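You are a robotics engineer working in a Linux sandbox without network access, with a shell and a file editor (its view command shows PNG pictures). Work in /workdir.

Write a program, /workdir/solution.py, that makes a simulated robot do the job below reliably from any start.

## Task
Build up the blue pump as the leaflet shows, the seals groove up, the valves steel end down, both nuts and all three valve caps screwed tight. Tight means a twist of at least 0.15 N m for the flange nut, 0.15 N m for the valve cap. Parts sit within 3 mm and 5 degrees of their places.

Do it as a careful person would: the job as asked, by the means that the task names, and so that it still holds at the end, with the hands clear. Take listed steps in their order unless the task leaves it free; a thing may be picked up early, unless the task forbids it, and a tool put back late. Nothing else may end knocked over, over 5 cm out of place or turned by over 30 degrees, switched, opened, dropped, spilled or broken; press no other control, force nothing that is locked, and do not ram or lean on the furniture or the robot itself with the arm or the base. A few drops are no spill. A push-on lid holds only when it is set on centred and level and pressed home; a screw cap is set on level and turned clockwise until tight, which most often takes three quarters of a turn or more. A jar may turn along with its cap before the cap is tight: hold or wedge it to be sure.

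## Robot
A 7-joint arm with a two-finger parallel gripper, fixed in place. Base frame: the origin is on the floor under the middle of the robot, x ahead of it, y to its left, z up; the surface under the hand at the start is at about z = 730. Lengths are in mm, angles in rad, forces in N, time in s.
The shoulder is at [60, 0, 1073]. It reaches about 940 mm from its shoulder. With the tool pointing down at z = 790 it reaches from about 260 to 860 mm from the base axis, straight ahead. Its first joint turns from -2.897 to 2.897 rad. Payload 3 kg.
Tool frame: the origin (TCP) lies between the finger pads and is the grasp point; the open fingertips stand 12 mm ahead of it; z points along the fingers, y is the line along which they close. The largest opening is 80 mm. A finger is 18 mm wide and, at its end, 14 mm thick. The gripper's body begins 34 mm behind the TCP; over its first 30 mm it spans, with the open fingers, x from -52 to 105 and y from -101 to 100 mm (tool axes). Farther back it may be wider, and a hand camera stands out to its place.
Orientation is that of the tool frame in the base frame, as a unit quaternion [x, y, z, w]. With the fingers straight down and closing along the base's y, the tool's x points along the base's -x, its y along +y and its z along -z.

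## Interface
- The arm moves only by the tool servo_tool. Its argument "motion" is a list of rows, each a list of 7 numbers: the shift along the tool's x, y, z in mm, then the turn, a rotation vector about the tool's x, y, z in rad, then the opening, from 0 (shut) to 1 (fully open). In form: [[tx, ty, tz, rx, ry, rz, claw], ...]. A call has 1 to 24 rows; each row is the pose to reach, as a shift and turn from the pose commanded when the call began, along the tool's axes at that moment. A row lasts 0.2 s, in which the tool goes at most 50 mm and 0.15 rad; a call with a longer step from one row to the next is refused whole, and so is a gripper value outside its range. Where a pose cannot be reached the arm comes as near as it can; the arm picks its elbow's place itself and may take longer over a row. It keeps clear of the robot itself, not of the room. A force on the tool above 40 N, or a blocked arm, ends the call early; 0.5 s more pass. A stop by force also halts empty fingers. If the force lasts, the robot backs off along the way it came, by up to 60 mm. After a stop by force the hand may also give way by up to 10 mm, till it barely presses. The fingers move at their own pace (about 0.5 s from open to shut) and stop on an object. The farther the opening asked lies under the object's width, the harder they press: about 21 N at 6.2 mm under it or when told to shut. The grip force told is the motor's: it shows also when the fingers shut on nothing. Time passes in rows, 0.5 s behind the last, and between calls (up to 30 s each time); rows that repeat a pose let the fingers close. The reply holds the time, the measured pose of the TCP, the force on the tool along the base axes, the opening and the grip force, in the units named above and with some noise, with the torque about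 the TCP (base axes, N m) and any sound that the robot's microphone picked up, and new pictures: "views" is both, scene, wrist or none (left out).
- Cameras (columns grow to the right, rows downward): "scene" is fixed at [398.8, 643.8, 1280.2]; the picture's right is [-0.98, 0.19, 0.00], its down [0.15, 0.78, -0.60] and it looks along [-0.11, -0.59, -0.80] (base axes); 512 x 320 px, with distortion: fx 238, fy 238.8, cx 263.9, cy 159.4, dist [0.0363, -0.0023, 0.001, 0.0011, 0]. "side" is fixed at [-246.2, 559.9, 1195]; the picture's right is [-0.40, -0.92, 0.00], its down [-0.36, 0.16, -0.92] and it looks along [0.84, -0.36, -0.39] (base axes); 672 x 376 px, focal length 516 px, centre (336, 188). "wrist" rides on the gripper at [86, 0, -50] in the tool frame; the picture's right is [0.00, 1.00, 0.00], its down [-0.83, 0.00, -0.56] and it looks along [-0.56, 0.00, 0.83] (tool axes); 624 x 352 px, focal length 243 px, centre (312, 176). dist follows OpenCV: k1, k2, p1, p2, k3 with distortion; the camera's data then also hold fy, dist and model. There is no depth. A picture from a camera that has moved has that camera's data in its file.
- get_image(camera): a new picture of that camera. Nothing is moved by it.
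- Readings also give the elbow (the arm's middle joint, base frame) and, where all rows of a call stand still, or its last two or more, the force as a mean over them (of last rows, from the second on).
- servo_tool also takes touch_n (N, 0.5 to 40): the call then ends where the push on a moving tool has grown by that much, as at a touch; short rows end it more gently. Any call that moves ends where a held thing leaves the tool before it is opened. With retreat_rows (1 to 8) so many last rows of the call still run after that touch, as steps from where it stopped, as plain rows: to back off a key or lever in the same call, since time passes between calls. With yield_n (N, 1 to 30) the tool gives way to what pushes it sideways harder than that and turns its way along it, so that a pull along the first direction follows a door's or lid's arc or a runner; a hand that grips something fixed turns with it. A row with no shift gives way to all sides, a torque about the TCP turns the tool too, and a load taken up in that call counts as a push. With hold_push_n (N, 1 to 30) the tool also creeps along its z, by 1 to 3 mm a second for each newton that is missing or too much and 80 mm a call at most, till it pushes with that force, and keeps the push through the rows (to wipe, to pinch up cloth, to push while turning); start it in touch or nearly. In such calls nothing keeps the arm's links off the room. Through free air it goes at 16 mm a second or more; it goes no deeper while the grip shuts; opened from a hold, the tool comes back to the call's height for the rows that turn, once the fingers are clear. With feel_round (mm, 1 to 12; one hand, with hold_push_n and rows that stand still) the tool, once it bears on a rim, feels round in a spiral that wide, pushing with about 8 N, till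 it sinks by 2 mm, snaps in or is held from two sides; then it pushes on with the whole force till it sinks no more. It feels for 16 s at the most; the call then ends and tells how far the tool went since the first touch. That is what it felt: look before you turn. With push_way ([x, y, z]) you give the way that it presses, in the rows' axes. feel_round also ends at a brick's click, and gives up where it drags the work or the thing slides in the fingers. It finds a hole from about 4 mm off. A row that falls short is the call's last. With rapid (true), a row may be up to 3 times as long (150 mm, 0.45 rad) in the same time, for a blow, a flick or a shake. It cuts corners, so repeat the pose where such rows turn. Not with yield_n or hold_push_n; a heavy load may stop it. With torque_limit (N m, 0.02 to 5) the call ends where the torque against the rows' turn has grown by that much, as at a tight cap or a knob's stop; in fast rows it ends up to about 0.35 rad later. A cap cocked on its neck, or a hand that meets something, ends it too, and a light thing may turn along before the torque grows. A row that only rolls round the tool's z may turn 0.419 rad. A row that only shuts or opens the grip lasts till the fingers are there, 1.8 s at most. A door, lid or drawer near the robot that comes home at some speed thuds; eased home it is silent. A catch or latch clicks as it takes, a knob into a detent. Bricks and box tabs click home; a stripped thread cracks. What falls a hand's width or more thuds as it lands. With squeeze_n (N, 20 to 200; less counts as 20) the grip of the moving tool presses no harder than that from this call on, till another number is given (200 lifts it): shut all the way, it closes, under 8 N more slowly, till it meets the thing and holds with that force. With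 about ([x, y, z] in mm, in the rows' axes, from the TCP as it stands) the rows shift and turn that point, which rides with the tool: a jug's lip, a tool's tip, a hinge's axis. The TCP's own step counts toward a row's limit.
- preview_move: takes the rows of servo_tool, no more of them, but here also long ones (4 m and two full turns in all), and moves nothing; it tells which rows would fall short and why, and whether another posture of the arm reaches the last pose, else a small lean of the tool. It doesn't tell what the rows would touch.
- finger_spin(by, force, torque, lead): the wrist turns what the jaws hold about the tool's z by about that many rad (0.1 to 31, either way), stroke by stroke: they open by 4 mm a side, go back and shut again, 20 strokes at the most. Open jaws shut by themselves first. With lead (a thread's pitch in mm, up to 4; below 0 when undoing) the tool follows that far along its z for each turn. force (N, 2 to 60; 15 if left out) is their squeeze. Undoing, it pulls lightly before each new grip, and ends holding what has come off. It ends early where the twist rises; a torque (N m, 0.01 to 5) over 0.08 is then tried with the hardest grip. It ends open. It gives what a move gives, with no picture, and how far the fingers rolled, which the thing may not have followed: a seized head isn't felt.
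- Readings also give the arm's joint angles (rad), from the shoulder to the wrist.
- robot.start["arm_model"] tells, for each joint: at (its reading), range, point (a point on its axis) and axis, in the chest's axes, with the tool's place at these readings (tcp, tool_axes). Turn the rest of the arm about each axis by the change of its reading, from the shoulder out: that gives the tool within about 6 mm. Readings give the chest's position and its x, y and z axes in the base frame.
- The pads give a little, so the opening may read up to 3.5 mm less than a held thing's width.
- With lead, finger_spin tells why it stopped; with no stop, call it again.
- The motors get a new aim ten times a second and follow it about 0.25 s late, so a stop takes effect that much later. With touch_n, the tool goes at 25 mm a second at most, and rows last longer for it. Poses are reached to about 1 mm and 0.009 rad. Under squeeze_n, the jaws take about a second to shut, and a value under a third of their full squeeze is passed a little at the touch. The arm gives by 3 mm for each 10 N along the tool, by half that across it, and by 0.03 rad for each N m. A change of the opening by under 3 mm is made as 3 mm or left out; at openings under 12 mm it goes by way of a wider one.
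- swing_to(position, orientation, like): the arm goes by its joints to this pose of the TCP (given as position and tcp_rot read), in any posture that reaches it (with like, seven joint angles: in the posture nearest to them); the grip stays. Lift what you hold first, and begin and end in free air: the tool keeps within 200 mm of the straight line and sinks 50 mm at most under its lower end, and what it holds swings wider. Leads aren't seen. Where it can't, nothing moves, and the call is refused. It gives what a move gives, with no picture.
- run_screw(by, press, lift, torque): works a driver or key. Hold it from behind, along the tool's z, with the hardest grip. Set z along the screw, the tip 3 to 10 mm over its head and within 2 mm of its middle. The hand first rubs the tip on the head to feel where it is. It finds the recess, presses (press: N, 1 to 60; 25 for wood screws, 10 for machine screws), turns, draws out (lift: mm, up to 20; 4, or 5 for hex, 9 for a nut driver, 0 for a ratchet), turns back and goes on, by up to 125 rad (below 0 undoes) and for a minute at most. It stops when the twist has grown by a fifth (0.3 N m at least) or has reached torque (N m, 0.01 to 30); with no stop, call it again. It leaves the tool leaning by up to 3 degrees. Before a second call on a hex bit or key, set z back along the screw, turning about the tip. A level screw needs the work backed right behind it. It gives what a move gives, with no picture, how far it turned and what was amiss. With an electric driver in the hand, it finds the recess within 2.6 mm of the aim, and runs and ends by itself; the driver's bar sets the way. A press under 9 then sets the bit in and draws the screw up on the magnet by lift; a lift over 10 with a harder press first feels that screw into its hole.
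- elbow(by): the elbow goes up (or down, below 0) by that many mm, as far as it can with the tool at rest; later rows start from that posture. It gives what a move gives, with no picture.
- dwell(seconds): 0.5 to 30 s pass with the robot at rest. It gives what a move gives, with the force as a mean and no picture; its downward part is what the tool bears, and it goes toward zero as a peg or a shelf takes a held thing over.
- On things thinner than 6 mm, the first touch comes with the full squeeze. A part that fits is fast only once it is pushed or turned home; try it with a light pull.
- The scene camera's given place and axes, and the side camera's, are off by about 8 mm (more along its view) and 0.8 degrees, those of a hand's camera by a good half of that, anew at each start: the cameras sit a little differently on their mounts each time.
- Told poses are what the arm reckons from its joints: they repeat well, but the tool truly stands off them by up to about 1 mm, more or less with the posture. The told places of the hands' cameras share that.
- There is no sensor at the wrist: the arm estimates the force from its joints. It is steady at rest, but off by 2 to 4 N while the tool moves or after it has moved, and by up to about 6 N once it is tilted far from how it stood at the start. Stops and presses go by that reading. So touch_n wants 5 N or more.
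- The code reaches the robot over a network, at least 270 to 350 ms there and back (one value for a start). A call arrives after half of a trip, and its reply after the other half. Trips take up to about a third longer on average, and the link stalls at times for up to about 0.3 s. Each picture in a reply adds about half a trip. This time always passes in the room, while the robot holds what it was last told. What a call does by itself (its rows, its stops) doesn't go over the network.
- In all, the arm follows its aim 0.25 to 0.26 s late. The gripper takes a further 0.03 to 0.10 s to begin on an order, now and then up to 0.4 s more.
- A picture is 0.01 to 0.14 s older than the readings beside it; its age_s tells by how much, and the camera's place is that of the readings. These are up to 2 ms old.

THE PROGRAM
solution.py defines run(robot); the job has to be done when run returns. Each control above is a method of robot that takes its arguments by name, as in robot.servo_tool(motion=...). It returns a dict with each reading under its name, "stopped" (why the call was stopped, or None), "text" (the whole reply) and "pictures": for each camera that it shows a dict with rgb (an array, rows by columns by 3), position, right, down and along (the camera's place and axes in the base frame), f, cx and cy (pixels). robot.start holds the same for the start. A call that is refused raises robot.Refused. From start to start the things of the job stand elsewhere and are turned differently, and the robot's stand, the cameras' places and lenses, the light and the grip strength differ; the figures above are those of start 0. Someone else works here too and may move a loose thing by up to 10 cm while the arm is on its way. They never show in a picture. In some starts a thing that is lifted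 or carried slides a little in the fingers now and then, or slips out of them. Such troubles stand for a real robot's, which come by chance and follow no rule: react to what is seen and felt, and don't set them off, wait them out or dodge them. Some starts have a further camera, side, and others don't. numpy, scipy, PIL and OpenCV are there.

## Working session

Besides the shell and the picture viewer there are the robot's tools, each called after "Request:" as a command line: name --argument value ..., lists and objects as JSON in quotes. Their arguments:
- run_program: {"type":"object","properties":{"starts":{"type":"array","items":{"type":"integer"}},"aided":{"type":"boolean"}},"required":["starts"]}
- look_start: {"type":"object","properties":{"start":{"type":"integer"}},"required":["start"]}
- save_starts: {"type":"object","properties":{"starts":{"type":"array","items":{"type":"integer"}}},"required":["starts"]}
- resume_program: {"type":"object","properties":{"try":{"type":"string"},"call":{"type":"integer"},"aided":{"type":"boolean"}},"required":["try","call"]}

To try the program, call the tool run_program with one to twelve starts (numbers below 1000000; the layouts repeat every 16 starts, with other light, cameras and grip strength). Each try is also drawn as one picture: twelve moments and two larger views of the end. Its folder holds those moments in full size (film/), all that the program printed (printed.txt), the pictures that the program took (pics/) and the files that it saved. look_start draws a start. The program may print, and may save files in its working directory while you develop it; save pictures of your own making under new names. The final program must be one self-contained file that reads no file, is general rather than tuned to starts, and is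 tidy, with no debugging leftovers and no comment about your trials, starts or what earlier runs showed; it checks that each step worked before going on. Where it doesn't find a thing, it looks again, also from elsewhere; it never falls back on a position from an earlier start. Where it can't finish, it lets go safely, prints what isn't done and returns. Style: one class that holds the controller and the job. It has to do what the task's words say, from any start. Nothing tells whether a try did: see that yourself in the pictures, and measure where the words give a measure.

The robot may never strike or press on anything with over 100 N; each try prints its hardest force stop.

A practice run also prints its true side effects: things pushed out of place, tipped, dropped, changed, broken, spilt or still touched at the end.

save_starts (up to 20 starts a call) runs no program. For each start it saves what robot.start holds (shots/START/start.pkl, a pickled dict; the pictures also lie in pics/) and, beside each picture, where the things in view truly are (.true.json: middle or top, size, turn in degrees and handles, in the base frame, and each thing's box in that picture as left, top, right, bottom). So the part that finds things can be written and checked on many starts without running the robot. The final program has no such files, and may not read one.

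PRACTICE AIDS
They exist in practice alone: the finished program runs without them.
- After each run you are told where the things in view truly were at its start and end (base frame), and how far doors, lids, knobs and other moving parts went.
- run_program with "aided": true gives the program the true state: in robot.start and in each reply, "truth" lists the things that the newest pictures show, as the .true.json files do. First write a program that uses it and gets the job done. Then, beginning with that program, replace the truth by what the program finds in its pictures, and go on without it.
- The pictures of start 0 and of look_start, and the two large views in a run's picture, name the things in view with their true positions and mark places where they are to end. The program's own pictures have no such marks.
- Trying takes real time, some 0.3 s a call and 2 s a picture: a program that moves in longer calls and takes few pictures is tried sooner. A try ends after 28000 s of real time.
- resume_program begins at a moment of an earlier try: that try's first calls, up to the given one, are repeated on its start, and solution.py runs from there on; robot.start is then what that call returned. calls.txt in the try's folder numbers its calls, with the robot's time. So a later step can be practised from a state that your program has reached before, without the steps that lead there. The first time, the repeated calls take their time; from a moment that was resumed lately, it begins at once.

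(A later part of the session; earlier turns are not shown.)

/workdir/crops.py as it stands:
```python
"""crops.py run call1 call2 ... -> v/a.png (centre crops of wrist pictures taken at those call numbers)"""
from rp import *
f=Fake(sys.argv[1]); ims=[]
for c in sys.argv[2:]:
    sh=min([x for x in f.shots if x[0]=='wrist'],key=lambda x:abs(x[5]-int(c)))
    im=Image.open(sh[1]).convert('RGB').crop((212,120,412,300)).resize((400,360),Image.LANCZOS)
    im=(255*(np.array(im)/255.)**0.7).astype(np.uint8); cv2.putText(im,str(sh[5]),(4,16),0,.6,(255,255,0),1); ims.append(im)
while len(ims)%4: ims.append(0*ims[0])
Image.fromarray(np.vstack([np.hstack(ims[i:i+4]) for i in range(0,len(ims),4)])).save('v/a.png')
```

Request:
resume_program --try "039_start31" --call 763 --aided true

```text
start 31: the program ran to its end; ended at 1199 s after 19 calls; force stops 0; side effects: none; picture: runs/040_start31/film.png
truly, at the start (base frame, mm): alloy pump head middle [421.0, 313.0, 755.0], turned 130.0 degrees; hollow dowel middle [514.0, 299.0, 736.0], turned -142.0 degrees; hollow dowel middle [529.0, 511.0, 736.0], turned 84.0 degrees; seal retainer middle [393.0, 664.0, 735.0], turned 101.0 degrees; cup seal middle [326.0, 445.0, 734.0], turned 34.0 degrees; cage valve middle [580.0, 170.0, 742.0], turned -64.0 degrees; seal retainer middle [581.0, 460.0, 735.0], turned -118.0 degrees; cup seal middle [308.0, 334.0, 734.0], turned -60.0 degrees; cage valve middle [605.0, 202.0, 742.0], turned -13.0 degrees; seal retainer middle [423.0, 517.0, 735.0], turned -89.0 degrees; cup seal middle [271.0, 482.0, 734.0], turned -174.0 degrees; cage valve middle [554.0, 224.0, 742.0], turned 36.0 degrees; flange nut middle [472.0, 564.0, 737.0], turned 138.0 degrees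; flange nut middle [727.0, 223.0, 737.0], turned 66.0 degrees; valve cap middle [419.0, 205.0, 739.0], turned -23.0 degrees; valve cap middle [507.0, 189.0, 739.0], turned -76.0 degrees
truly, at the end (base frame, mm): alloy pump head middle [578.0, 504.0, 754.0], turned 165.0 degrees; hollow dowel middle [476.0, 436.0, 800.0], turned -54.0 degrees; hollow dowel middle [606.0, 306.0, 800.0], turned -171.0 degrees; seal retainer middle [541.0, 371.0, 799.0], turned 111.0 degrees; cup seal middle [541.0, 371.0, 808.0], turned 69.0 degrees; cage valve middle [580.0, 170.0, 742.0], turned -64.0 degrees; seal retainer middle [506.0, 407.0, 799.0], turned -47.0 degrees; cup seal middle [506.0, 407.0, 808.0], turned 26.0 degrees; cage valve middle [605.0, 202.0, 742.0], turned -13.0 degrees; seal retainer middle [577.0, 336.0, 799.0], turned -39.0 degrees; cup seal middle [576.0, 336.0, 808.0], turned -154.0 degrees; cage valve middle [554.0, 224.0, 742.0], turned 36.0 degrees; flange nut middle [472.0, 564.0, 737.0], turned 138.0 degrees; flange nut middle [727.0, 223.0, 737.0], turned 66.0 degrees; valve cap middle [419.0, 205.0, 739.0], turned -23.0 degrees; valve cap middle [507.0, 189.0, 739.0], turned -76.0 degrees
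```

```bash
cd /workdir && grep -v -e tilted runs/040_start31/out.txt | cut -c1-220; python3 crops.py runs/040_start31 1 3 5 7 9 11 13 15
```

```text
start [-0.2  0.9  1.3] 1 [313.4 401.9 767.7] w 0.0 18.4 [([578.0, 504.0, 754.0], 165.0, 180)]
open [-0.4  1.2  0.9] 3 [313.  402.1 768.2] w 53.5 0.1 [([578.0, 504.0, 754.0], 165.0, 180)]
1 [ 0.1  0.3 -1.2] 5 [310.6 403.3 768.9] w 53.5 0.1 [([578.0, 504.0, 754.0], 165.0, 180)]
2 [-0.6  0.3 -1.5] 7 [309.7 403.6 770.1] w 53.5 0.0 [([578.0, 504.0, 754.0], 165.0, 180)]
3 [-0.7  0.8 -0.7] 9 [306.4 404.9 772.4] w 53.5 0.0 [([578.0, 504.0, 754.0], 165.0, 180)]
4 [0.1 0.5 0. ] 11 [304.3 407.4 773.5] w 53.5 0.0 [([578.0, 504.0, 754.0], 165.0, 180)]
5 [ 0.2  0.2 -0.1] 13 [302.5 406.9 774.7] w 53.5 0.0 [([578.0, 504.0, 754.0], 165.0, 180)]
6 [-0.5  0.  -0.8] 15 [300.2 408.9 775.9] w 53.5 0.0 [([578.0, 504.0, 754.0], 165.0, 180)]
7 [-0.5  0.6 -0.7] 17 [297.5 409.1 777.2] w 53.5 0.1 [([578.0, 504.0, 754.0], 165.0, 180)]
8 [-1.   0.4 -0.9] 19 [295.3 411.6 779.4] w 53.5 0.1 [([578.0, 504.0, 754.0], 165.0, 180)]
wall 15.95 cpu 0.62
```

View /workdir/v/a.png

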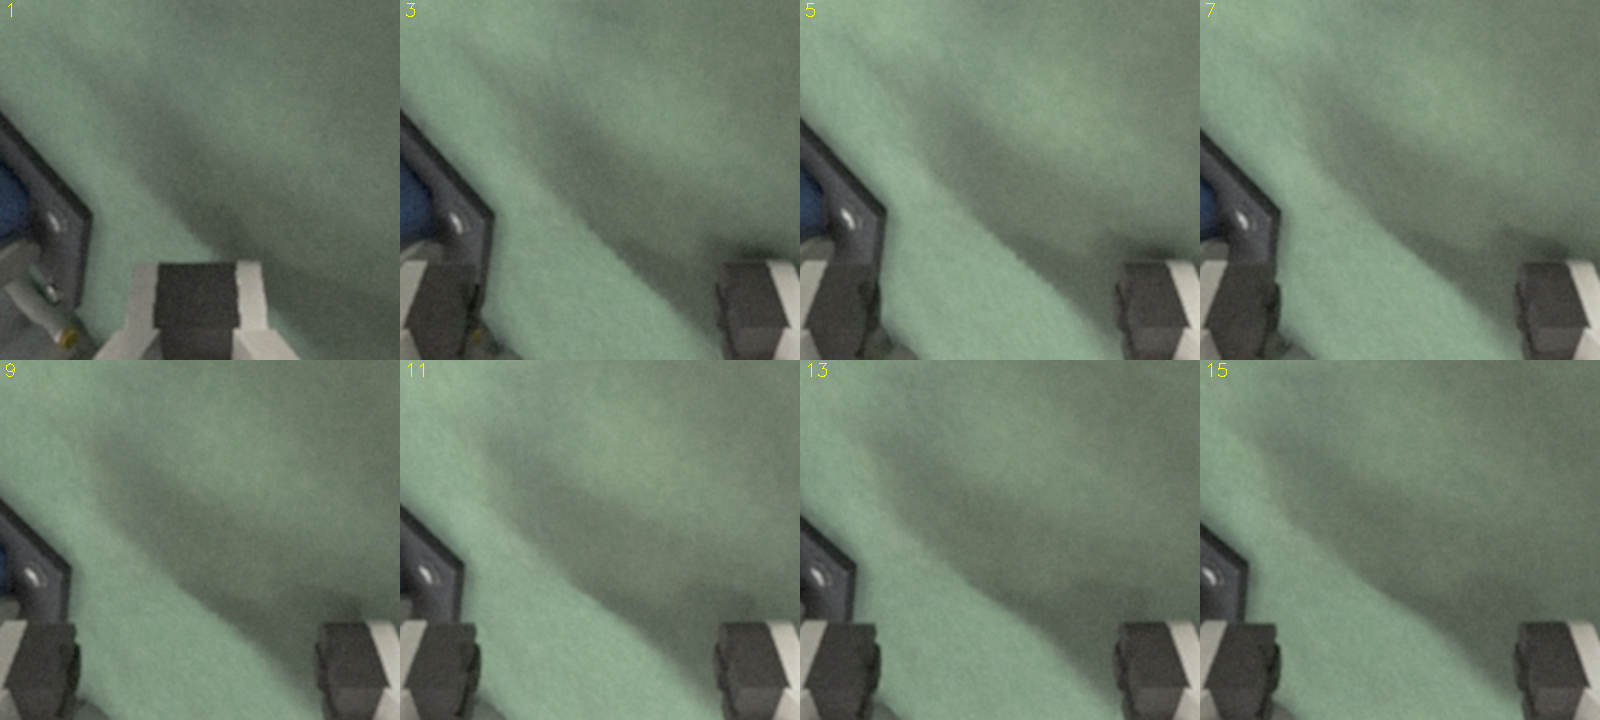

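```bash
cd /workdir && ls && wc -l src/*.py && cat src/a_head.py src/b_arm.py
```

```text
__pycache__
cl.py
crops.py
devlog.py
ed.py
exp.py
fit0.py
geo.py
last.py
lib0.py
lib1.py
mk.sh
mkdev.py
mkds.py
mkih.py
mkmaps.py
mont.py
o.sh
pics
rp.py
rs.py
runs
shots
solution.py
src
src_v1
src_v2
st.py
start0
t1.py
t10.py
t11.py
t12.py
t13.py
t14.py
t15.py
t16.py
t17.py
t18.py
t19.py
t2.py
t20.py
t21.py
t22.py
t23.py
t24.py
t25.py
t3.py
t4.py
t5.py
t6.py
t7.py
t8.py
t9.py
v
x
  273 src/a_head.py
  110 src/b_arm.py
  250 src/c_cam.py
  250 src/d_see.py
   69 src/dev.py
  142 src/e_plan.py
  329 src/f_job.py
   19 src/z_tmp.py
 1442 total
"""Builds up the blue triplex pump: dowels, retainers, seals, head, nuts, valves and caps."""
import math
from types import SimpleNamespace

import cv2
import numpy as np
from scipy import ndimage
from scipy.spatial.transform import Rotation

# Lengths in mm, angles in rad. Heights are in the base frame.
BENCH = 730.0
PLATE = BENCH + 64               # the pump's face, which carries the plungers and the studs
PLUNGER_TOP = PLATE + 28
STUD_TOP = PLATE + 63
HEAD_HEIGHT = 49.0
HEAD_TOP = PLATE + HEAD_HEIGHT
VALVE_FOOT = 5.5                 # how high the valve's steel end reaches
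PLUNGERS = (-50.0, 0.0, 50.0)    # places along the pump, from its middle
STUDS = (-92.0, 92.0)
TRAVEL = STUD_TOP + 48           # the TCP's height on the way, clear of the studs
FINGERTIP = 12.0                 # how far the fingertips stand ahead of the TCP
SHOULDER = np.array([60.0, 0.0, 1073.0])
UP = np.array([0.0, 0.0, 1.0])
LEVEL = np.zeros(3)
MOUNT_SLACK = np.array([8, 8, 12, 0.015, 0.015, 0.015, 0.004])    # how far the hand camera's data may be off


def kind_of_part(name, rings, bore, flats, grip, looks):
    """`rings` gives radius and height from the foot to the top. `grip` gives the TCP's height above the foot and
    the opening that the jaws read when they hold it. `looks` gives, against the mat, the ranges of the lightness
    and the warmth of its rim and of the lightness of its middle."""
    return SimpleNamespace(name=name, rings=rings, radius=rings[0][0], height=rings[-1][1], bore=bore, flats=flats,
                           grip_height=grip[0], grip_width=grip[1], looks=np.array(looks), big=name == 'head')


DOWEL = kind_of_part('dowel', ((7.5, 0), (7.5, 12)), 5.3, 0, (14, 14), ((-0.7, 0.4), (-0.1, 0.4), (-3, -0.5)))
RETAINER = kind_of_part('retainer', ((16, 0), (16, 10)), 9.3, 0, (14, 31), ((-0.3, 2), (0.2, 2), (-3, -0.2)))
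SEAL = kind_of_part('seal', ((14, 0), (14, 8)), 9.25, 0, (13.5, 26), ((-3, -0.7), (-0.1, 0.4), (-3, -0.2)))
NUT = kind_of_part('nut', ((12, 0), (12, 2.5), (9, 14)), 5, 17, (17, 16.2), ((-0.2, 0.7), (-0.1, 0.2), (-3, -0.5)))
VALVE = kind_of_part('valve', ((8, 0), (7.9, 24)), 0, 0, (27, 14.6), ((0.55, 2), (0.15, 0.55), (0.5, 2)))
CAP = kind_of_part('cap', ((13, 0), (13, 19)), 0, 24, (20, 23.2), ((-0.3, 2), (0.6, 2), (-0.3, 2)))
HEAD = kind_of_part('head', ((27, 0), (27, HEAD_HEIGHT)), 0, 0, (41, 47.2), ())
LYING_HEAD = kind_of_part('head', HEAD.rings, 0, 0, (47, 49.3), ())
JET = kind_of_part('stray jet', ((7, 0), (9, 7), (9, 13), (6, 20)), 0, 0, (0, 0), ((-0.3, 2), (0.6, 2), (-0.5, 2)))
UNKNOWN = kind_of_part('unknown thing', ((17, 0), (17, 26)), 0, 0, (0, 0), ())


def leaflet_step(kind, places, rim, release, seat, probe=0.0, push=8):
    """The part's foot meets `rim` where it is off its place, is let go at `release` and ends at `seat`.
    The fingertips, `probe` apart, then press on its top with the force `push`."""
    return SimpleNamespace(kind=kind, places=places, rim=rim, release=release, seat=seat, probe=probe, push=push)


STEPS = (leaflet_step(DOWEL, STUDS, STUD_TOP, PLATE + 22, PLATE, 12),
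         leaflet_step(RETAINER, PLUNGERS, PLUNGER_TOP, PLATE + 10, PLATE, 20.5),
         leaflet_step(SEAL, PLUNGERS, PLUNGER_TOP, PLATE + 13, PLATE + RETAINER.height, 20.5, 13),
         leaflet_step(HEAD, (0.0,), STUD_TOP, PLATE, PLATE, 28, 15),
         leaflet_step(NUT, STUDS, STUD_TOP, STUD_TOP - 9, HEAD_TOP, 12),
         leaflet_step(VALVE, PLUNGERS, HEAD_TOP - 7, HEAD_TOP - 13, HEAD_TOP - 16),
         leaflet_step(CAP, PLUNGERS, HEAD_TOP + 8, HEAD_TOP - 4, HEAD_TOP - 4.5))
TIPPING = 0.75                   # the roll at which the head nearly balances on the rim of its foot
THREAD_PITCH = 1.5
TIGHT = 0.3                      # N m
SEARCH = ((0, 0), (1.3, 0), (-1.3, 0), (2.6, 0), (-2.6, 0), (0, 1), (0, -1), (3.9, 0), (-3.9, 0))    # tool x, y


def turn(vector):
    return Rotation.from_rotvec(vector).as_matrix()


def heading(angle):
    return np.array([math.cos(angle), math.sin(angle), 0.0])


def bearing(position):
    """The direction in which the arm points to reach a place."""
    return math.atan2(position[1] - SHOULDER[1], position[0] - SHOULDER[0])


def wrap(angle):
    return (angle + math.pi) % (2 * math.pi) - math.pi


def at_height(position, z):
    return np.array([position[0], position[1], z], float)


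def ramp(value, low, high):
    return np.clip((value - low) / (high - low), 0, 1)


def blur(image, sigma):
    """A wide Gaussian blur, worked out at a quarter of the size."""
    small = cv2.resize(image, None, fx=0.25, fy=0.25, interpolation=cv2.INTER_AREA)
    return cv2.resize(cv2.GaussianBlur(small, (0, 0), sigma / 4), image.shape[1::-1])


def disc(radius):
    size = 2 * round(radius) + 1
    return cv2.getStructuringElement(cv2.MORPH_ELLIPSE, (size, size))


def box(half_x, half_y, low, high):
    return np.array([(x, y, z) for x in (-half_x, half_x) for y in (-half_y, half_y) for z in (low, high)], float)


def post(y, radius, low, high):
    return np.vstack([arc((0, y, z), radius, 10)[:, :3] for z in (low, high)])


def tool_axes(yaw, lean=LEVEL):
    """Fingers down and the hand camera looking toward `yaw`; `lean` rolls and pitches the hand from there."""
    return turn(yaw * UP) @ turn(lean) @ np.diag([-1.0, 1.0, -1.0])


def pitched(angle):
    """The lean that lifts the hand camera and tips its view down, toward the vertical."""
    return np.array([0.0, angle, 0.0])


def stretch(position, axes):
    """The distance from the shoulder to the wrist at this pose; 719 with the arm straight."""
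    last_joint = position - 207 * axes[:, 2] - SHOULDER
    axial = last_joint @ axes[:, 2]
    return math.hypot(math.sqrt(last_joint @ last_joint - axial ** 2) - 88, axial)


def wrist_points(position, axes):
    """Points on the underside of the wrist and the forearm at this pose."""
    last_joint = position - 207 * axes[:, 2]
    aside = np.cross(axes[:, 2], SHOULDER - last_joint)
    aside /= np.linalg.norm(aside)
    wrist = last_joint + 88 * np.cross(aside, axes[:, 2])
    inward = (SHOULDER - wrist) / np.linalg.norm(SHOULDER - wrist)
    a, b = np.meshgrid(np.arange(-120, 121, 12), np.arange(-36, 160, 12))
    return wrist + a.reshape(-1, 1) * aside + b.reshape(-1, 1) * inward - 58 * UP


def hand_points(opening):
    """Points on the fingers, the gripper's body, its camera and the wrist, in the tool frame."""
    def sheet(xs, ys, zs, spacing=6):
        spans = [np.linspace(*span, 1 + math.ceil((span[1] - span[0]) / spacing)) for span in (xs, ys, zs)]
        return np.stack(np.meshgrid(*spans), -1).reshape(-1, 3)

    finger = np.vstack([sheet((-9, 9), (opening / 2, opening / 2 + thick), (z, z), 5)
                        for thick, z in ((14, 12), (18, 2), (22, -8), (26, -18))])
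    return np.vstack([
        finger, finger * [1, -1, 1], sheet((-22, 22), (-102, 102), (-34, -34)),
        sheet((-32, 32), (-60, 60), (-45, -45), 8), sheet((-26, 26), (-102, 102), (-115, -55), 30),
        sheet((-52, -30), (-15, 15), (-43, -43)), sheet((76, 110), (-15, 15), (-45, -45)),
        sheet((-52, 110), (-15, 15), (-84, -72), 15), *[arc((0, 0, z), 50, 16)[:, :3] for z in (-120, -170, -220)]])


def segment(a, b, count):
    """Points and tangents along a straight edge."""
    a, b = np.array(a, float), np.array(b, float)
    along = (np.arange(count)[:, None] + 0.5) / count
    return np.hstack([a + (b - a) * along, np.tile((b - a) / np.linalg.norm(b - a), (count, 1))])


def arc(centre, radius, count, middle=0.0, sweep=2 * math.pi):
    """Points and tangents along a level arc."""
    a = middle + sweep * ((np.arange(count) + 0.5) / count - 0.5)
    x, y, zero = np.cos(a), np.sin(a), np.zeros(count)
    return np.hstack([np.array(centre) + radius * np.stack([x, y, zero], 1), np.stack([-y, x, zero], 1)])


def flanks(centre, radius, low, high, count, eye):
    """The two outline edges of an upright cylinder, as seen from `eye`."""
    toward = eye[:2] - centre
    facing = math.atan2(toward[1], toward[0])
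    aside = math.acos(min(1.0, radius / np.linalg.norm(toward)))
    feet = [centre + radius * heading(facing + side)[:2] for side in (-aside, aside)]
    return np.vstack([segment((*foot, low), (*foot, high), count) for foot in feet])


def slab(half_x, half_y, low, high, eye, spacing=5.0):
    """The outline of a flat box: its lower edges on the sides that face `eye`, else its upper ones."""
    corners = [(half_x, -half_y), (half_x, half_y), (-half_x, half_y), (-half_x, -half_y)]
    facing = [eye[0] > half_x, eye[1] > half_y, eye[0] < -half_x, eye[1] < -half_y]
    edges = []
    for a, b, near in zip(corners, corners[1:] + corners[:1], facing):
        z = low if near else high
        edges.append(segment((*a, z), (*b, z), int(math.dist(a, b) / spacing)))
    return np.vstack(edges)


def unhidden(edges, eye, half_x, half_y, z):
    """Drops the edge points that a level rectangle at height z hides from `eye`."""
    share = (z - edges[:, 2]) / (eye[2] - edges[:, 2])
    crossing = edges[:, :2] + share[:, None] * (eye[:2] - edges[:, :2])
    return edges[(share <= 0) | (abs(crossing[:, 0]) > half_x) | (abs(crossing[:, 1]) > half_y)]


def pump_edges(eye):
    """Edges of the bare pump; x across it, y along it, z above the bench."""
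    base = unhidden(unhidden(slab(52, 112, 2, 6.7, eye), eye, 27, 109, 58), eye, 39, 88, 37)
    plungers = [arc((0, y, 90.6), 9, 24) for y in PLUNGERS]
    studs = [flanks(np.array([0, y]), 4.8, 71, 121, 10, eye) for y in STUDS]
    return np.vstack([base, slab(24.15, 106.1, 51.6, 63.9, eye), *plungers, *studs])


def head_edges(eye):
    """Edges on top of the head, in the same axes."""
    bosses = [arc((0, y, HEAD_HEIGHT), radius, 24) for y in PLUNGERS for radius in (20, 12)]
    ears = [arc((0, y, HEAD_HEIGHT), radius, 16) for y in STUDS for radius in (12.5, 5.4)]
    return np.vstack(bosses + ears)


def lying_edges(eye):
    """Edges of the head on its side, its top toward x."""
    rims = [arc((0, y, z), radius, 9, math.pi, 2.2) for z in (0, HEAD_HEIGHT)
            for places, radius in ((PLUNGERS, 20), (STUDS, 12.5)) for y in places]
    webs = [segment((x, side * y, 2), (x, side * y, 30), 5) for side in (-1, 1)
            for x, y in ((-9, 17.9), (-9, 32.1), (-9, 67.9), (-9, 83.3), (0, 104.5))]
    tube = [segment((-20, -60, z), (-20, 60, z), 24) for z in (33, 43)]
    edges, tipped = np.vstack(rims + webs + tube), turn([0, math.radians(85), 0])
    return np.hstack([(edges[:, :3] - HEAD_HEIGHT / 2 * UP) @ tipped.T + 23 * UP, edges[:, 3:] @ tipped.T])


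def upright_pattern(across, along):
    """Weights that answer to the pale rings on top of the head."""
    boss, ear = [np.min([np.hypot(across, along - at) for at in places], 0) for places in (PLUNGERS, STUDS)]
    rings, holes, around = [zone / zone.sum() for zone in (
        (abs(boss - 16) < 4) | (abs(ear - 9) < 3.5), ear < 4.5,
        (abs(boss - 30) < 5) & (abs(across) > 25) | (abs(ear - 19) < 5) & (abs(along) > 78))]
    return rings - 0.3 * holes - 0.7 * around


def lying_pattern(across, along):
    """Weights that answer to the outline of the head on its side."""
    body, sides, ends = [zone / zone.sum() for zone in (
        (abs(across) < 22) & (abs(along) < 102), (abs(abs(across) - 33) < 6) & (abs(along) < 102),
        (abs(across) < 22) & (abs(abs(along) - 112) < 6))]
    return body - 0.5 * sides - 0.3 * ends


def hexagon(flats, z):
    corners = [(*(flats / math.sqrt(3) * heading(k * math.pi / 3))[:2], z) for k in range(7)]
    return np.vstack([segment(a, b, 7)[1:-1] for a, b in zip(corners, corners[1:])])


def part_edges(kind, eye):
    """Edges of an upright small part, from the middle of its foot."""
    top, facing = kind.rings[-1][0], math.atan2(eye[1], eye[0])
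    edges = [hexagon(kind.flats, kind.height - 1.2) if kind.flats else arc((0, 0, kind.height - 0.6), top, 28)]
    if kind is not CAP:
        edges.append(arc((0, 0, VALVE_FOOT if kind is VALVE else 0.7), kind.radius, 14, facing, 2.8))
    if kind.bore:
        edges.append(arc((0, 0, kind.height - 0.4), kind.bore, 20))
    if not kind.flats and np.hypot(*eye[:2]) > 0.3 * eye[2]:
        edges.append(flanks(np.zeros(2), kind.radius, kind.height / 4, kind.height - 1, 3, eye))
    return np.vstack(edges)


def pump_solids():
    """Convex bodies that make up the bare pump."""
    return [box(52, 112, 0, 7), box(40, 92, 0, 48), box(25, 107, 0, 64), box(12, 122, 0, 45),
            *[post(y, 9.5, 64, 92) for y in PLUNGERS], *[post(y, 5.5, 64, 127) for y in STUDS]]


def head_solids(foot):
    return [box(25, 77, foot, foot + HEAD_HEIGHT), *[post(y, 13.5, foot, foot + HEAD_HEIGHT) for y in STUDS],
            box(9, 92, foot, foot + HEAD_HEIGHT)]




def solids_of(kind):
    """Convex bodies that make up a loose thing."""
    if kind.big:
        return head_solids(0) if kind is HEAD else [box(26, 106, 0, HEAD_HEIGHT)]
    return [post(0, kind.radius + 1, 0, kind.height)]
class PumpBuilder:
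    """Moves the arm, reads the pictures and does the job."""

    def __init__(self, robot):
        self.robot = robot
        self.note(robot.start)
        self.opening = self.width
        self.mount = np.zeros(7)     # the hand camera's error: shift, turn, focal length
        self.pump = None             # middle of the pump's foot
        self.back = None             # direction from the bench's front to its back
        self.mat = None              # colour of the mat
        self.bench = None            # grid over the bench, for the three maps that follow
        self.tape = None             # where the yellow lines run
        self.bare = None             # where nothing big stands on the mat
        self.fixed = None            # how tall the big things are
        self.things = []             # the loose things on the bench
        self.surveys = 0
        self.failed = []             # grips that did not work
        self.to_do = [(step, along) for step in STEPS for along in step.places]
        self.held = None
        self.head_on = False

    # ------------------------------------------------------------------ arm

    def note(self, reply):
        """Keeps the readings of a reply. Yaw is unwrapped to the range that the last joint allows."""
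        self.stopped = reply.get('stopped') or ('out of reach' if 'out of reach' in reply.get('text', '') else '')
        self.position = np.array(reply['position'], float)
        self.axes = Rotation.from_quat(reply['tcp_rot']).as_matrix()
        self.width = reply['gripper_width']
        self.squeeze = reply['grasp_force']
        self.force = np.array(reply['wrist_force'], float)
        pointing = self.axes[:, 2]
        tip = np.cross(-UP, pointing)
        tip *= math.acos(np.clip(-pointing[2], -1, 1)) / max(np.linalg.norm(tip), 1e-9)
        looking = -(turn(-tip) @ self.axes)[:, 0]
        self.yaw = self.unwrap(math.atan2(looking[1], looking[0]), self.position)
        self.lean = tip @ turn(self.yaw * UP)
        return reply

    @staticmethod
    def unwrap(yaw, position):
        middle = bearing(position) + 0.79
        return middle + wrap(yaw - middle)

    def rows(self, poses, origin):
        """Poses in the base frame as rows of a call that begins at the pose `origin`."""
        position, axes = origin
        return [[*map(float, axes.T @ (p - position)), *map(float, Rotation.from_matrix(axes.T @ r).as_rotvec()),
                 float(np.clip(self.opening / 80, 0, 1))] for p, r in poses]

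    def follow(self, poses, **options):
        """Runs through the poses. Tells whether it got to the last one without a stop."""
        origin = self.position, self.axes
        for first in range(0, len(poses), 20):
            chunk = poses[first:first + 20]
            self.note(self.robot.servo_tool(motion=self.rows(chunk, origin), views='none', **options))
            if self.stopped:
                return False
            origin = chunk[-1]
        return True

    @staticmethod
    def line(start, end, step):
        """Poses between two stations, each given as position, yaw and lean."""
        (p0, yaw0, lean0), (p1, yaw1, lean1) = start, end
        swing = abs(yaw1 - yaw0) + np.linalg.norm(lean1 - lean0)
        count = max(1, math.ceil(np.linalg.norm(p1 - p0) / step), math.ceil(swing / 0.135))
        return [(p0 + (p1 - p0) * t, tool_axes(yaw0 + (yaw1 - yaw0) * t, lean0 + (lean1 - lean0) * t))
                for t in np.arange(1, count + 1) / count]

    def go(self, position, yaw, lean=LEVEL, step=45.0, **options):
        """A straight move. It carries on where the robot stops it for a grip that has gone slack."""
        end = np.array(position, float), self.unwrap(yaw, position), lean
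        for _ in range(8):
            self.follow(self.line((self.position, self.yaw, self.lean), end, step), **options)
            if 'left the tool' not in self.stopped:
                break
        return not self.stopped

    def to_height(self, z, step, **options):
        return self.go(at_height(self.position, z), self.yaw, self.lean, step, **options)

    def lower(self, z, push=7):
        """Goes down to this height, or onto what is in the way. A touch counts once it repeats."""
        for _ in range(6):
            before = self.position[2]
            self.to_height(z, 2, touch_n=push)
            DBG('   lower', self.position[2] - z, bool(self.stopped), self.force)
            if not z + 1 < self.position[2] < before - 1:
                return

    def settle(self, position, yaw, lean=LEVEL, tolerance=0.45):
        """Works off the small error that a move leaves."""
        axes = tool_axes(yaw, lean)
        for _ in range(5):
            off = position - self.position
            twist = Rotation.from_matrix(axes @ self.axes.T).as_rotvec()
            if np.linalg.norm(off[:2]) < tolerance and abs(off[2]) < 0.8 and np.linalg.norm(twist) < 0.009:
                return
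            gain = min(0.7, 30 / np.linalg.norm(off), 0.1 / max(np.linalg.norm(twist), 1e-9))
            self.follow([(self.position + gain * off, turn(gain * twist) @ self.axes)])

    def stay(self, rows, **options):
        return self.follow([(self.position, self.axes)] * rows, **options)

    def jaws(self, opening):
        self.opening = opening
        self.stay(3)
```

```bash
cd /workdir && cat src/f_job.py
```

```text
    # ------------------------------------------------------------- handling

    def travel(self, position, yaw, lean=LEVEL):
        """Rises, crosses over and comes down to the pose; by way of the pump where the direct way is tight."""
        points, z = hand_points(self.opening), max(TRAVEL, position[2])
        if self.held and self.held.kind.big:
            points, z = np.vstack([points, box(107, 27, -8, HEAD.grip_height + 6)]), max(z, TRAVEL + 25)
        if self.position[2] < z - 3:
            self.to_height(z, 30)
        start, end = (self.position, self.yaw, self.lean), (at_height(position, z), self.unwrap(yaw, position), lean)
        room = self.grown(self.height_map(), 14)
        if not all(self.clears(room, *pose, points) for pose in self.line(start, end, 20)):
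            hub = self.on_bench(-50, 0, z + 10)
            for _, way, tilt in (start, end):
                self.go(hub, bearing(hub) + np.clip(way - bearing(hub), -1.8, 3.3), tilt)
        self.go(*end)
        if z > position[2]:
            self.go(position, yaw, lean, 25)
        DBG('   travel', self.position - position, self.stopped[:60], np.array(_L.calls[-1][2]['joint angles']))

    def survey(self, views=()):
        """Looks over the whole bench, from other places each time, and lists what lies on it."""
        self.travel(self.on_bench(-50, 0, 930), self.back)
        self.opening = 0.0
        views, shift = list(views), (0, 35, -35)[self.surveys % 3]
        self.surveys += 1
        for across, turned, pitch, way in ((-130, 0, 0.3, 1), (-10, 0, 0.3, -1),
                                           (-40, math.pi, 0.3, 1), (80, math.pi, 0.45, -1)):
            if across == -40:
                self.go(self.on_bench(0, -60, 930), self.back + math.pi / 2)
            for along in (-150, 20, 190)[::way]:
                views.append(self.look_from(self.on_bench(across, along + shift, 930), self.back + turned, pitch))
        self.read_bench(views)

    def refind(self, thing):
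        """Takes a close look at a thing and corrects its place. Tells whether it is still there."""
        views = [self.snap()]
        if thing.kind.big:
            edges, least = (head_edges, 0.42) if thing.kind is HEAD else (lying_edges, 0.3)
            pose, share = self.fit(views, edges, [*thing.place, 0, 0, thing.yaw], [4, 4, 0, 0, 0, 0.04], (9, 6, 4, 3, 2))
            place, yaw, there = pose[:3], pose[5], share > least
            DBG('  refind head', (place - thing.place)[:2], 'str 1 share', share, TR(thing.kind, place), 'est', place[:2])
        else:
            place, yaw, strength, share = self.pin(views, thing.kind, thing.place, 5)
            there = strength > 0.47 and share > 0.3
            DBG('  refind', thing.kind.name, (place - thing.place)[:2], 'str', strength, 'share', share, TR(thing.kind, place), 'est', place[:2])
        if there:
            thing.place, thing.yaw = place, yaw
        return there

    def shut_on(self, kind):
        """Closes the jaws: softly on a seal, which has to stay round. Tells whether they hold such a part."""
        for opening in (30, 26, 26) if kind is SEAL else (kind.grip_width + 6, 0):
            self.opening = opening
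            self.stay(5 if kind is SEAL else 2)
        return self.holds(kind)

    def holds(self, kind):
        return kind.grip_width - 2 < self.width < kind.grip_width + 5 and self.squeeze > (0.5 if kind is SEAL else 10)

    def seen_in_hand(self):
        """Where along the tool's x the held part appears to sit."""
        place = self.pin([self.snap()], self.held.kind, self.position - self.held.height * UP, 5)[0]
        return (place - self.position) @ self.axes[:, 0]

    def pick(self, thing, grip):
        """Takes a thing off the bench. Tells whether it is in the jaws."""
        kind, rise = thing.kind, grip.position - thing.place
        DBG('pick', len(_L.calls), kind.name, thing.place[:2], 'yaw', grip.yaw, grip.lean, grip.worth)
        self.opening = grip.opening
        self.travel(grip.position + 50 * UP, grip.yaw, grip.lean)
        if self.refind(thing):
            self.settle(thing.place + rise + 50 * UP, grip.yaw, grip.lean)
            self.to_height(BENCH + kind.height + 22, 12, touch_n=10)
            for _ in range(2):
                if self.go(thing.place + rise, grip.yaw, grip.lean, 3, touch_n=8):
                    break
            DBG('  down', self.position - thing.place - rise, self.stopped[:50])
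            if self.position[2] < grip.position[2] + 2.5:
                self.settle(thing.place + rise, grip.yaw, grip.lean)
                if self.shut_on(kind):
                    DBG('  shut', self.position - thing.place - rise, self.width, self.squeeze, self.stopped[:50])
                    self.things = [other for other in self.things if other is not thing]
                    self.held = SimpleNamespace(kind=kind, height=self.position[2] - BENCH, grip=grip,
                                                turned=thing.yaw - self.yaw)
                    self.held.offset = self.seen_in_hand() if kind is SEAL else 0
                    DBG(INHAND(self, 'shut'))
                    self.to_height(self.position[2] + 15, 5)
                    return True
                DBG('  MISSED', self.width, self.squeeze)
                self.jaws(grip.opening)
        self.failed.append(grip)
        return False

    def let_go(self):
        """Opens the jaws a little and draws them up."""
        self.jaws(self.held.kind.grip_width + 13)
        self.held = None
        self.to_height(self.position[2] + 20, 6)

    def set_aside(self):
        """Stands the held thing on a free spot. Tells whether it stayed in the jaws till there."""
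        pose, thing = self.free_spot(self.held)
        DBG('aside', len(_L.calls), thing.place, pose.yaw, pose.worth)
        self.travel(pose.position + 35 * UP, pose.yaw, pose.lean)
        self.settle(pose.position + 35 * UP, pose.yaw, pose.lean)
        DBG(INHAND(self, 'aside'))
        if not self.holds(thing.kind):
            self.held = None
            return False
        self.to_height(pose.position[2] + 8, 7, touch_n=10)
        self.lower(pose.position[2] - (0.5 if thing.kind is SEAL else 1.5))
        thing.place = at_height(self.position, BENCH)
        self.let_go()
        self.things.append(thing)
        return True

    def draw_clear(self, head):
        """Draws the lying head a little away from the pump, with a fingertip behind its tube in each gap."""
        away = head.yaw + math.pi * (heading(head.yaw) @ (head.place - self.pump) < 0)
        start = at_height(head.place + 15 * heading(head.yaw) - 16.5 * heading(away), BENCH + 51.5)
        pose = self.choose([(start + 8 * heading(away), away + math.pi, pitched(-pitch), 10 * pitch)
                            for pitch in (0, 0.15, 0.3)], 36, [head])
        DBG('draw', head.place, pose)
        if pose and (self.pump - head.place) @ heading(self.back) < 130:
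            self.opening = pose.opening
            self.travel(start + 40 * UP, pose.yaw, pose.lean)
            self.settle(start + 40 * UP, pose.yaw, pose.lean)
            self.lower(start[2])
            self.go(self.position + 35 * heading(away), pose.yaw, pose.lean, 4, touch_n=20)

    def stand_up(self):
        """Rolls the head, held lying, onto the rim of its foot and pushes it on till it drops upright.
        Tells whether there was room for that."""
        pose = self.tipping_pose(self.held)
        DBG('tipping', len(_L.calls), pose)
        if not pose:
            return False
        self.travel(pose.position + 20 * UP, pose.yaw, pose.lean)
        self.settle(pose.position + 20 * UP, pose.yaw, pose.lean)
        DBG(INHAND(self, 'tipping'))
        if self.holds(LYING_HEAD):
            self.lower(pose.position[2] - 3, 6)
            self.opening = pose.opening
            self.go(self.position - 30 * heading(pose.yaw + self.held.turned) + 17 * UP, pose.yaw, 0.6 * pose.lean, 2)
        self.held = None
        return True

    def fetch(self, kind):
        """Gets a part of this kind into the upright hand."""
        misses = 0
        for _ in range(20):
            thing, grip = self.next_pick(kind)
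            lying = next((other for other in self.things if other.kind is LYING_HEAD), None)
            if lying and not (grip and grip.worth):
                self.draw_clear(lying)
            elif thing and self.pick(thing, grip):
                if thing.kind is kind and not grip.lean.any():
                    return
                if not (thing is lying and self.stand_up()) and self.set_aside():
                    continue
            misses += 1
            if misses > 8:
                break
            self.survey()
        raise RuntimeError(f'no {kind.name} could be picked up')

    # ------------------------------------------------------------------ job

    def over(self, along, z):
        """The pose of the hand over a place on the pump."""
        return self.on_bench(0, along, z), self.back + math.pi / 2

    def feel_in(self, step, along):
        """Lowers the held part into its place, trying a little to the side where it meets the rim."""
        rim, release = step.rim + self.held.height, step.release + self.held.height
        self.to_height(rim + 5, 4, touch_n=8)
        for shift in SEARCH:
            position, yaw = self.over(along, self.position[2])
            self.settle(position + self.axes[:, :2] @ shift, yaw)
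            self.lower(release)
            if self.position[2] < rim - 3.5:
                break
            DBG('  RIM', shift, self.position[2] - self.held.height)
            self.to_height(self.position[2] + 3.5, 3.5)
        else:
            return False
        if not step.kind.flats and self.position[2] > release + 4.5:
            self.lower(release, 14)
        return self.position[2] < release + 8 and self.holds(step.kind)

    def spin(self, by):
        reply = self.note(self.robot.finger_spin(by=by, force=40, torque=TIGHT if by > 0 else 3 * TIGHT,
                                                 lead=math.copysign(THREAD_PITCH, by)))
        self.opening = self.width
        DBG('  spin', self.position, reply.get('fingers rolled'), self.stopped[:70], self.width)
        return reply.get('fingers rolled', 0)

    def screw(self, step, along):
        """Turns the nut or cap that has been set on till it is tight. Tells whether it came tight."""
        kind, foot = step.kind, self.position[2] - self.held.height
        DBG('  set', foot)
        self.held = None
        if math.dist(self.position, self.over(along, self.position[2])[0]) > 1:
            self.jaws(kind.grip_width + 10)
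        for _ in range(8):
            if self.squeeze < 5:
                self.settle(self.on_bench(0, along, max(foot, step.seat) + kind.grip_height), self.yaw)
            foot -= self.spin(12) * THREAD_PITCH / (2 * math.pi)
            if 'twist' in self.stopped:
                return True
        return False

    def put_on(self, step, along):
        """Takes the held part to its place and leaves it there, unless it has slid in the jaws or does not go in.
        Tells whether it was screwed tight."""
        held = self.held
        self.travel(*self.over(along, step.rim + held.height + 25))
        DBG(INHAND(self, 'hover', 1))
        if not self.holds(held.kind) or held.kind is SEAL and abs(self.seen_in_hand() - held.offset) > 2.1:
            return False
        if not self.feel_in(step, along):
            self.to_height(step.rim + held.height + 25, 4)
        elif held.kind.flats:
            return self.screw(step, along)
        else:
            self.let_go()
        return False

    def seen_home(self, step, along):
        self.opening = step.kind.grip_width + 13
        self.go(*self.over(along, max(self.position[2], step.seat + 75)), step=15)
        strength = self.pin([self.snap()], step.kind, self.on_bench(0, along, step.seat), 1)[2]
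        DBG('  seen', strength)
        return strength > 0.3

    def press(self, step, along):
        """Presses on the part with the fingertips. Tells how far its top stands above where it belongs;
        None if they meet nothing."""
        home = step.seat + step.kind.height + FINGERTIP
        lowest = max(home - 4.5, step.release + step.kind.grip_height - 1)
        self.to_height(max(self.position[2], step.rim + step.kind.height + FINGERTIP + 6), 8)
        self.opening = step.probe
        self.go(*self.over(along, self.position[2]))
        self.stay(2)
        self.settle(*self.over(along, self.position[2]))
        self.lower(lowest, step.push)
        proud = self.position[2] - home if self.position[2] > lowest + 1.3 else None
        DBG('  press', proud)
        self.to_height(self.position[2] + 10, 5)
        return proud

    def take_back(self, step, along, proud, jammed):
        """Lifts a part off that stands on its place but is not home."""
        kind = step.kind
        self.jaws(kind.grip_width + 16)
        self.lower(step.seat + proud + kind.grip_height)
        if jammed:
            self.spin(-12)
        if self.shut_on(kind):
            self.held = SimpleNamespace(kind=kind, height=self.position[2] - step.seat - proud, turned=math.pi / 2,
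                                        grip=SimpleNamespace(lean=LEVEL, opening=kind.grip_width + 13))
            for _ in range(2):
                if self.to_height(step.rim + self.held.height + 25, 3, touch_n=25):
                    return
        self.held = None
        self.jaws(kind.grip_width + 13)

    def install(self, step, along):
        """Fits one part and makes sure that it is home."""
        kind = step.kind
        for _ in range(6):
            self.fetch(kind)
            tight = self.put_on(step, along)
            if not (self.held and self.holds(kind)):
                self.held = None
                falls_home = kind is DOWEL or kind is RETAINER
                if falls_home and self.seen_home(step, along):
                    return
                proud = self.press(step, along)
                if falls_home and self.seen_home(step, along):
                    return
                if proud is not None and proud < 2.2:
                    if kind.flats and not tight:
                        raise RuntimeError(f'a {kind.name} does not come tight')
                    return
                if proud is not None:
                    self.take_back(step, along, proud, tight)
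            DBG('FAILED', kind.name, along, len(_L.calls))
            if not (self.held and self.set_aside()):
                self.survey()
        raise RuntimeError(f'a {kind.name} could not be fitted')

    def build(self):
        views = self.find_pump()[1:7]
        self.learn_mat(views)
        self.bench = self.grid(self.pump, 350, 440, 2.0)
        self.fixed = np.zeros(self.bench.shape, np.float32)
        self.survey(views)
        while self.to_do:
            step, along = self.to_do[0]
            self.install(step, along)
            self.head_on |= step.kind is HEAD
            self.to_do.pop(0)
            DBG(FITTED(self, step.kind, along))

    def withdraw(self):
        """Puts down what the jaws still hold and takes the hand clear of the work."""
        if self.held and self.holds(self.held.kind):
            try:
                self.set_aside()
            except RuntimeError:
                self.travel(self.held.grip.position + 30 * UP, self.held.grip.yaw, self.held.grip.lean)
                self.lower(BENCH + self.held.height)
                self.let_go()
        self.to_height(max(self.position[2], TRAVEL + 60), 20)

    def run(self):
        try:
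            self.build()
        except (RuntimeError, self.robot.Refused) as trouble:
            left = ', '.join(f'{self.missing(step.kind)} x {step.kind.name}' for step in STEPS if self.missing(step.kind))
            print(f'Stopped, since {trouble}. Not fitted: {left}.')
        self.withdraw()


def run(robot):
    PumpBuilder(robot).run()
```

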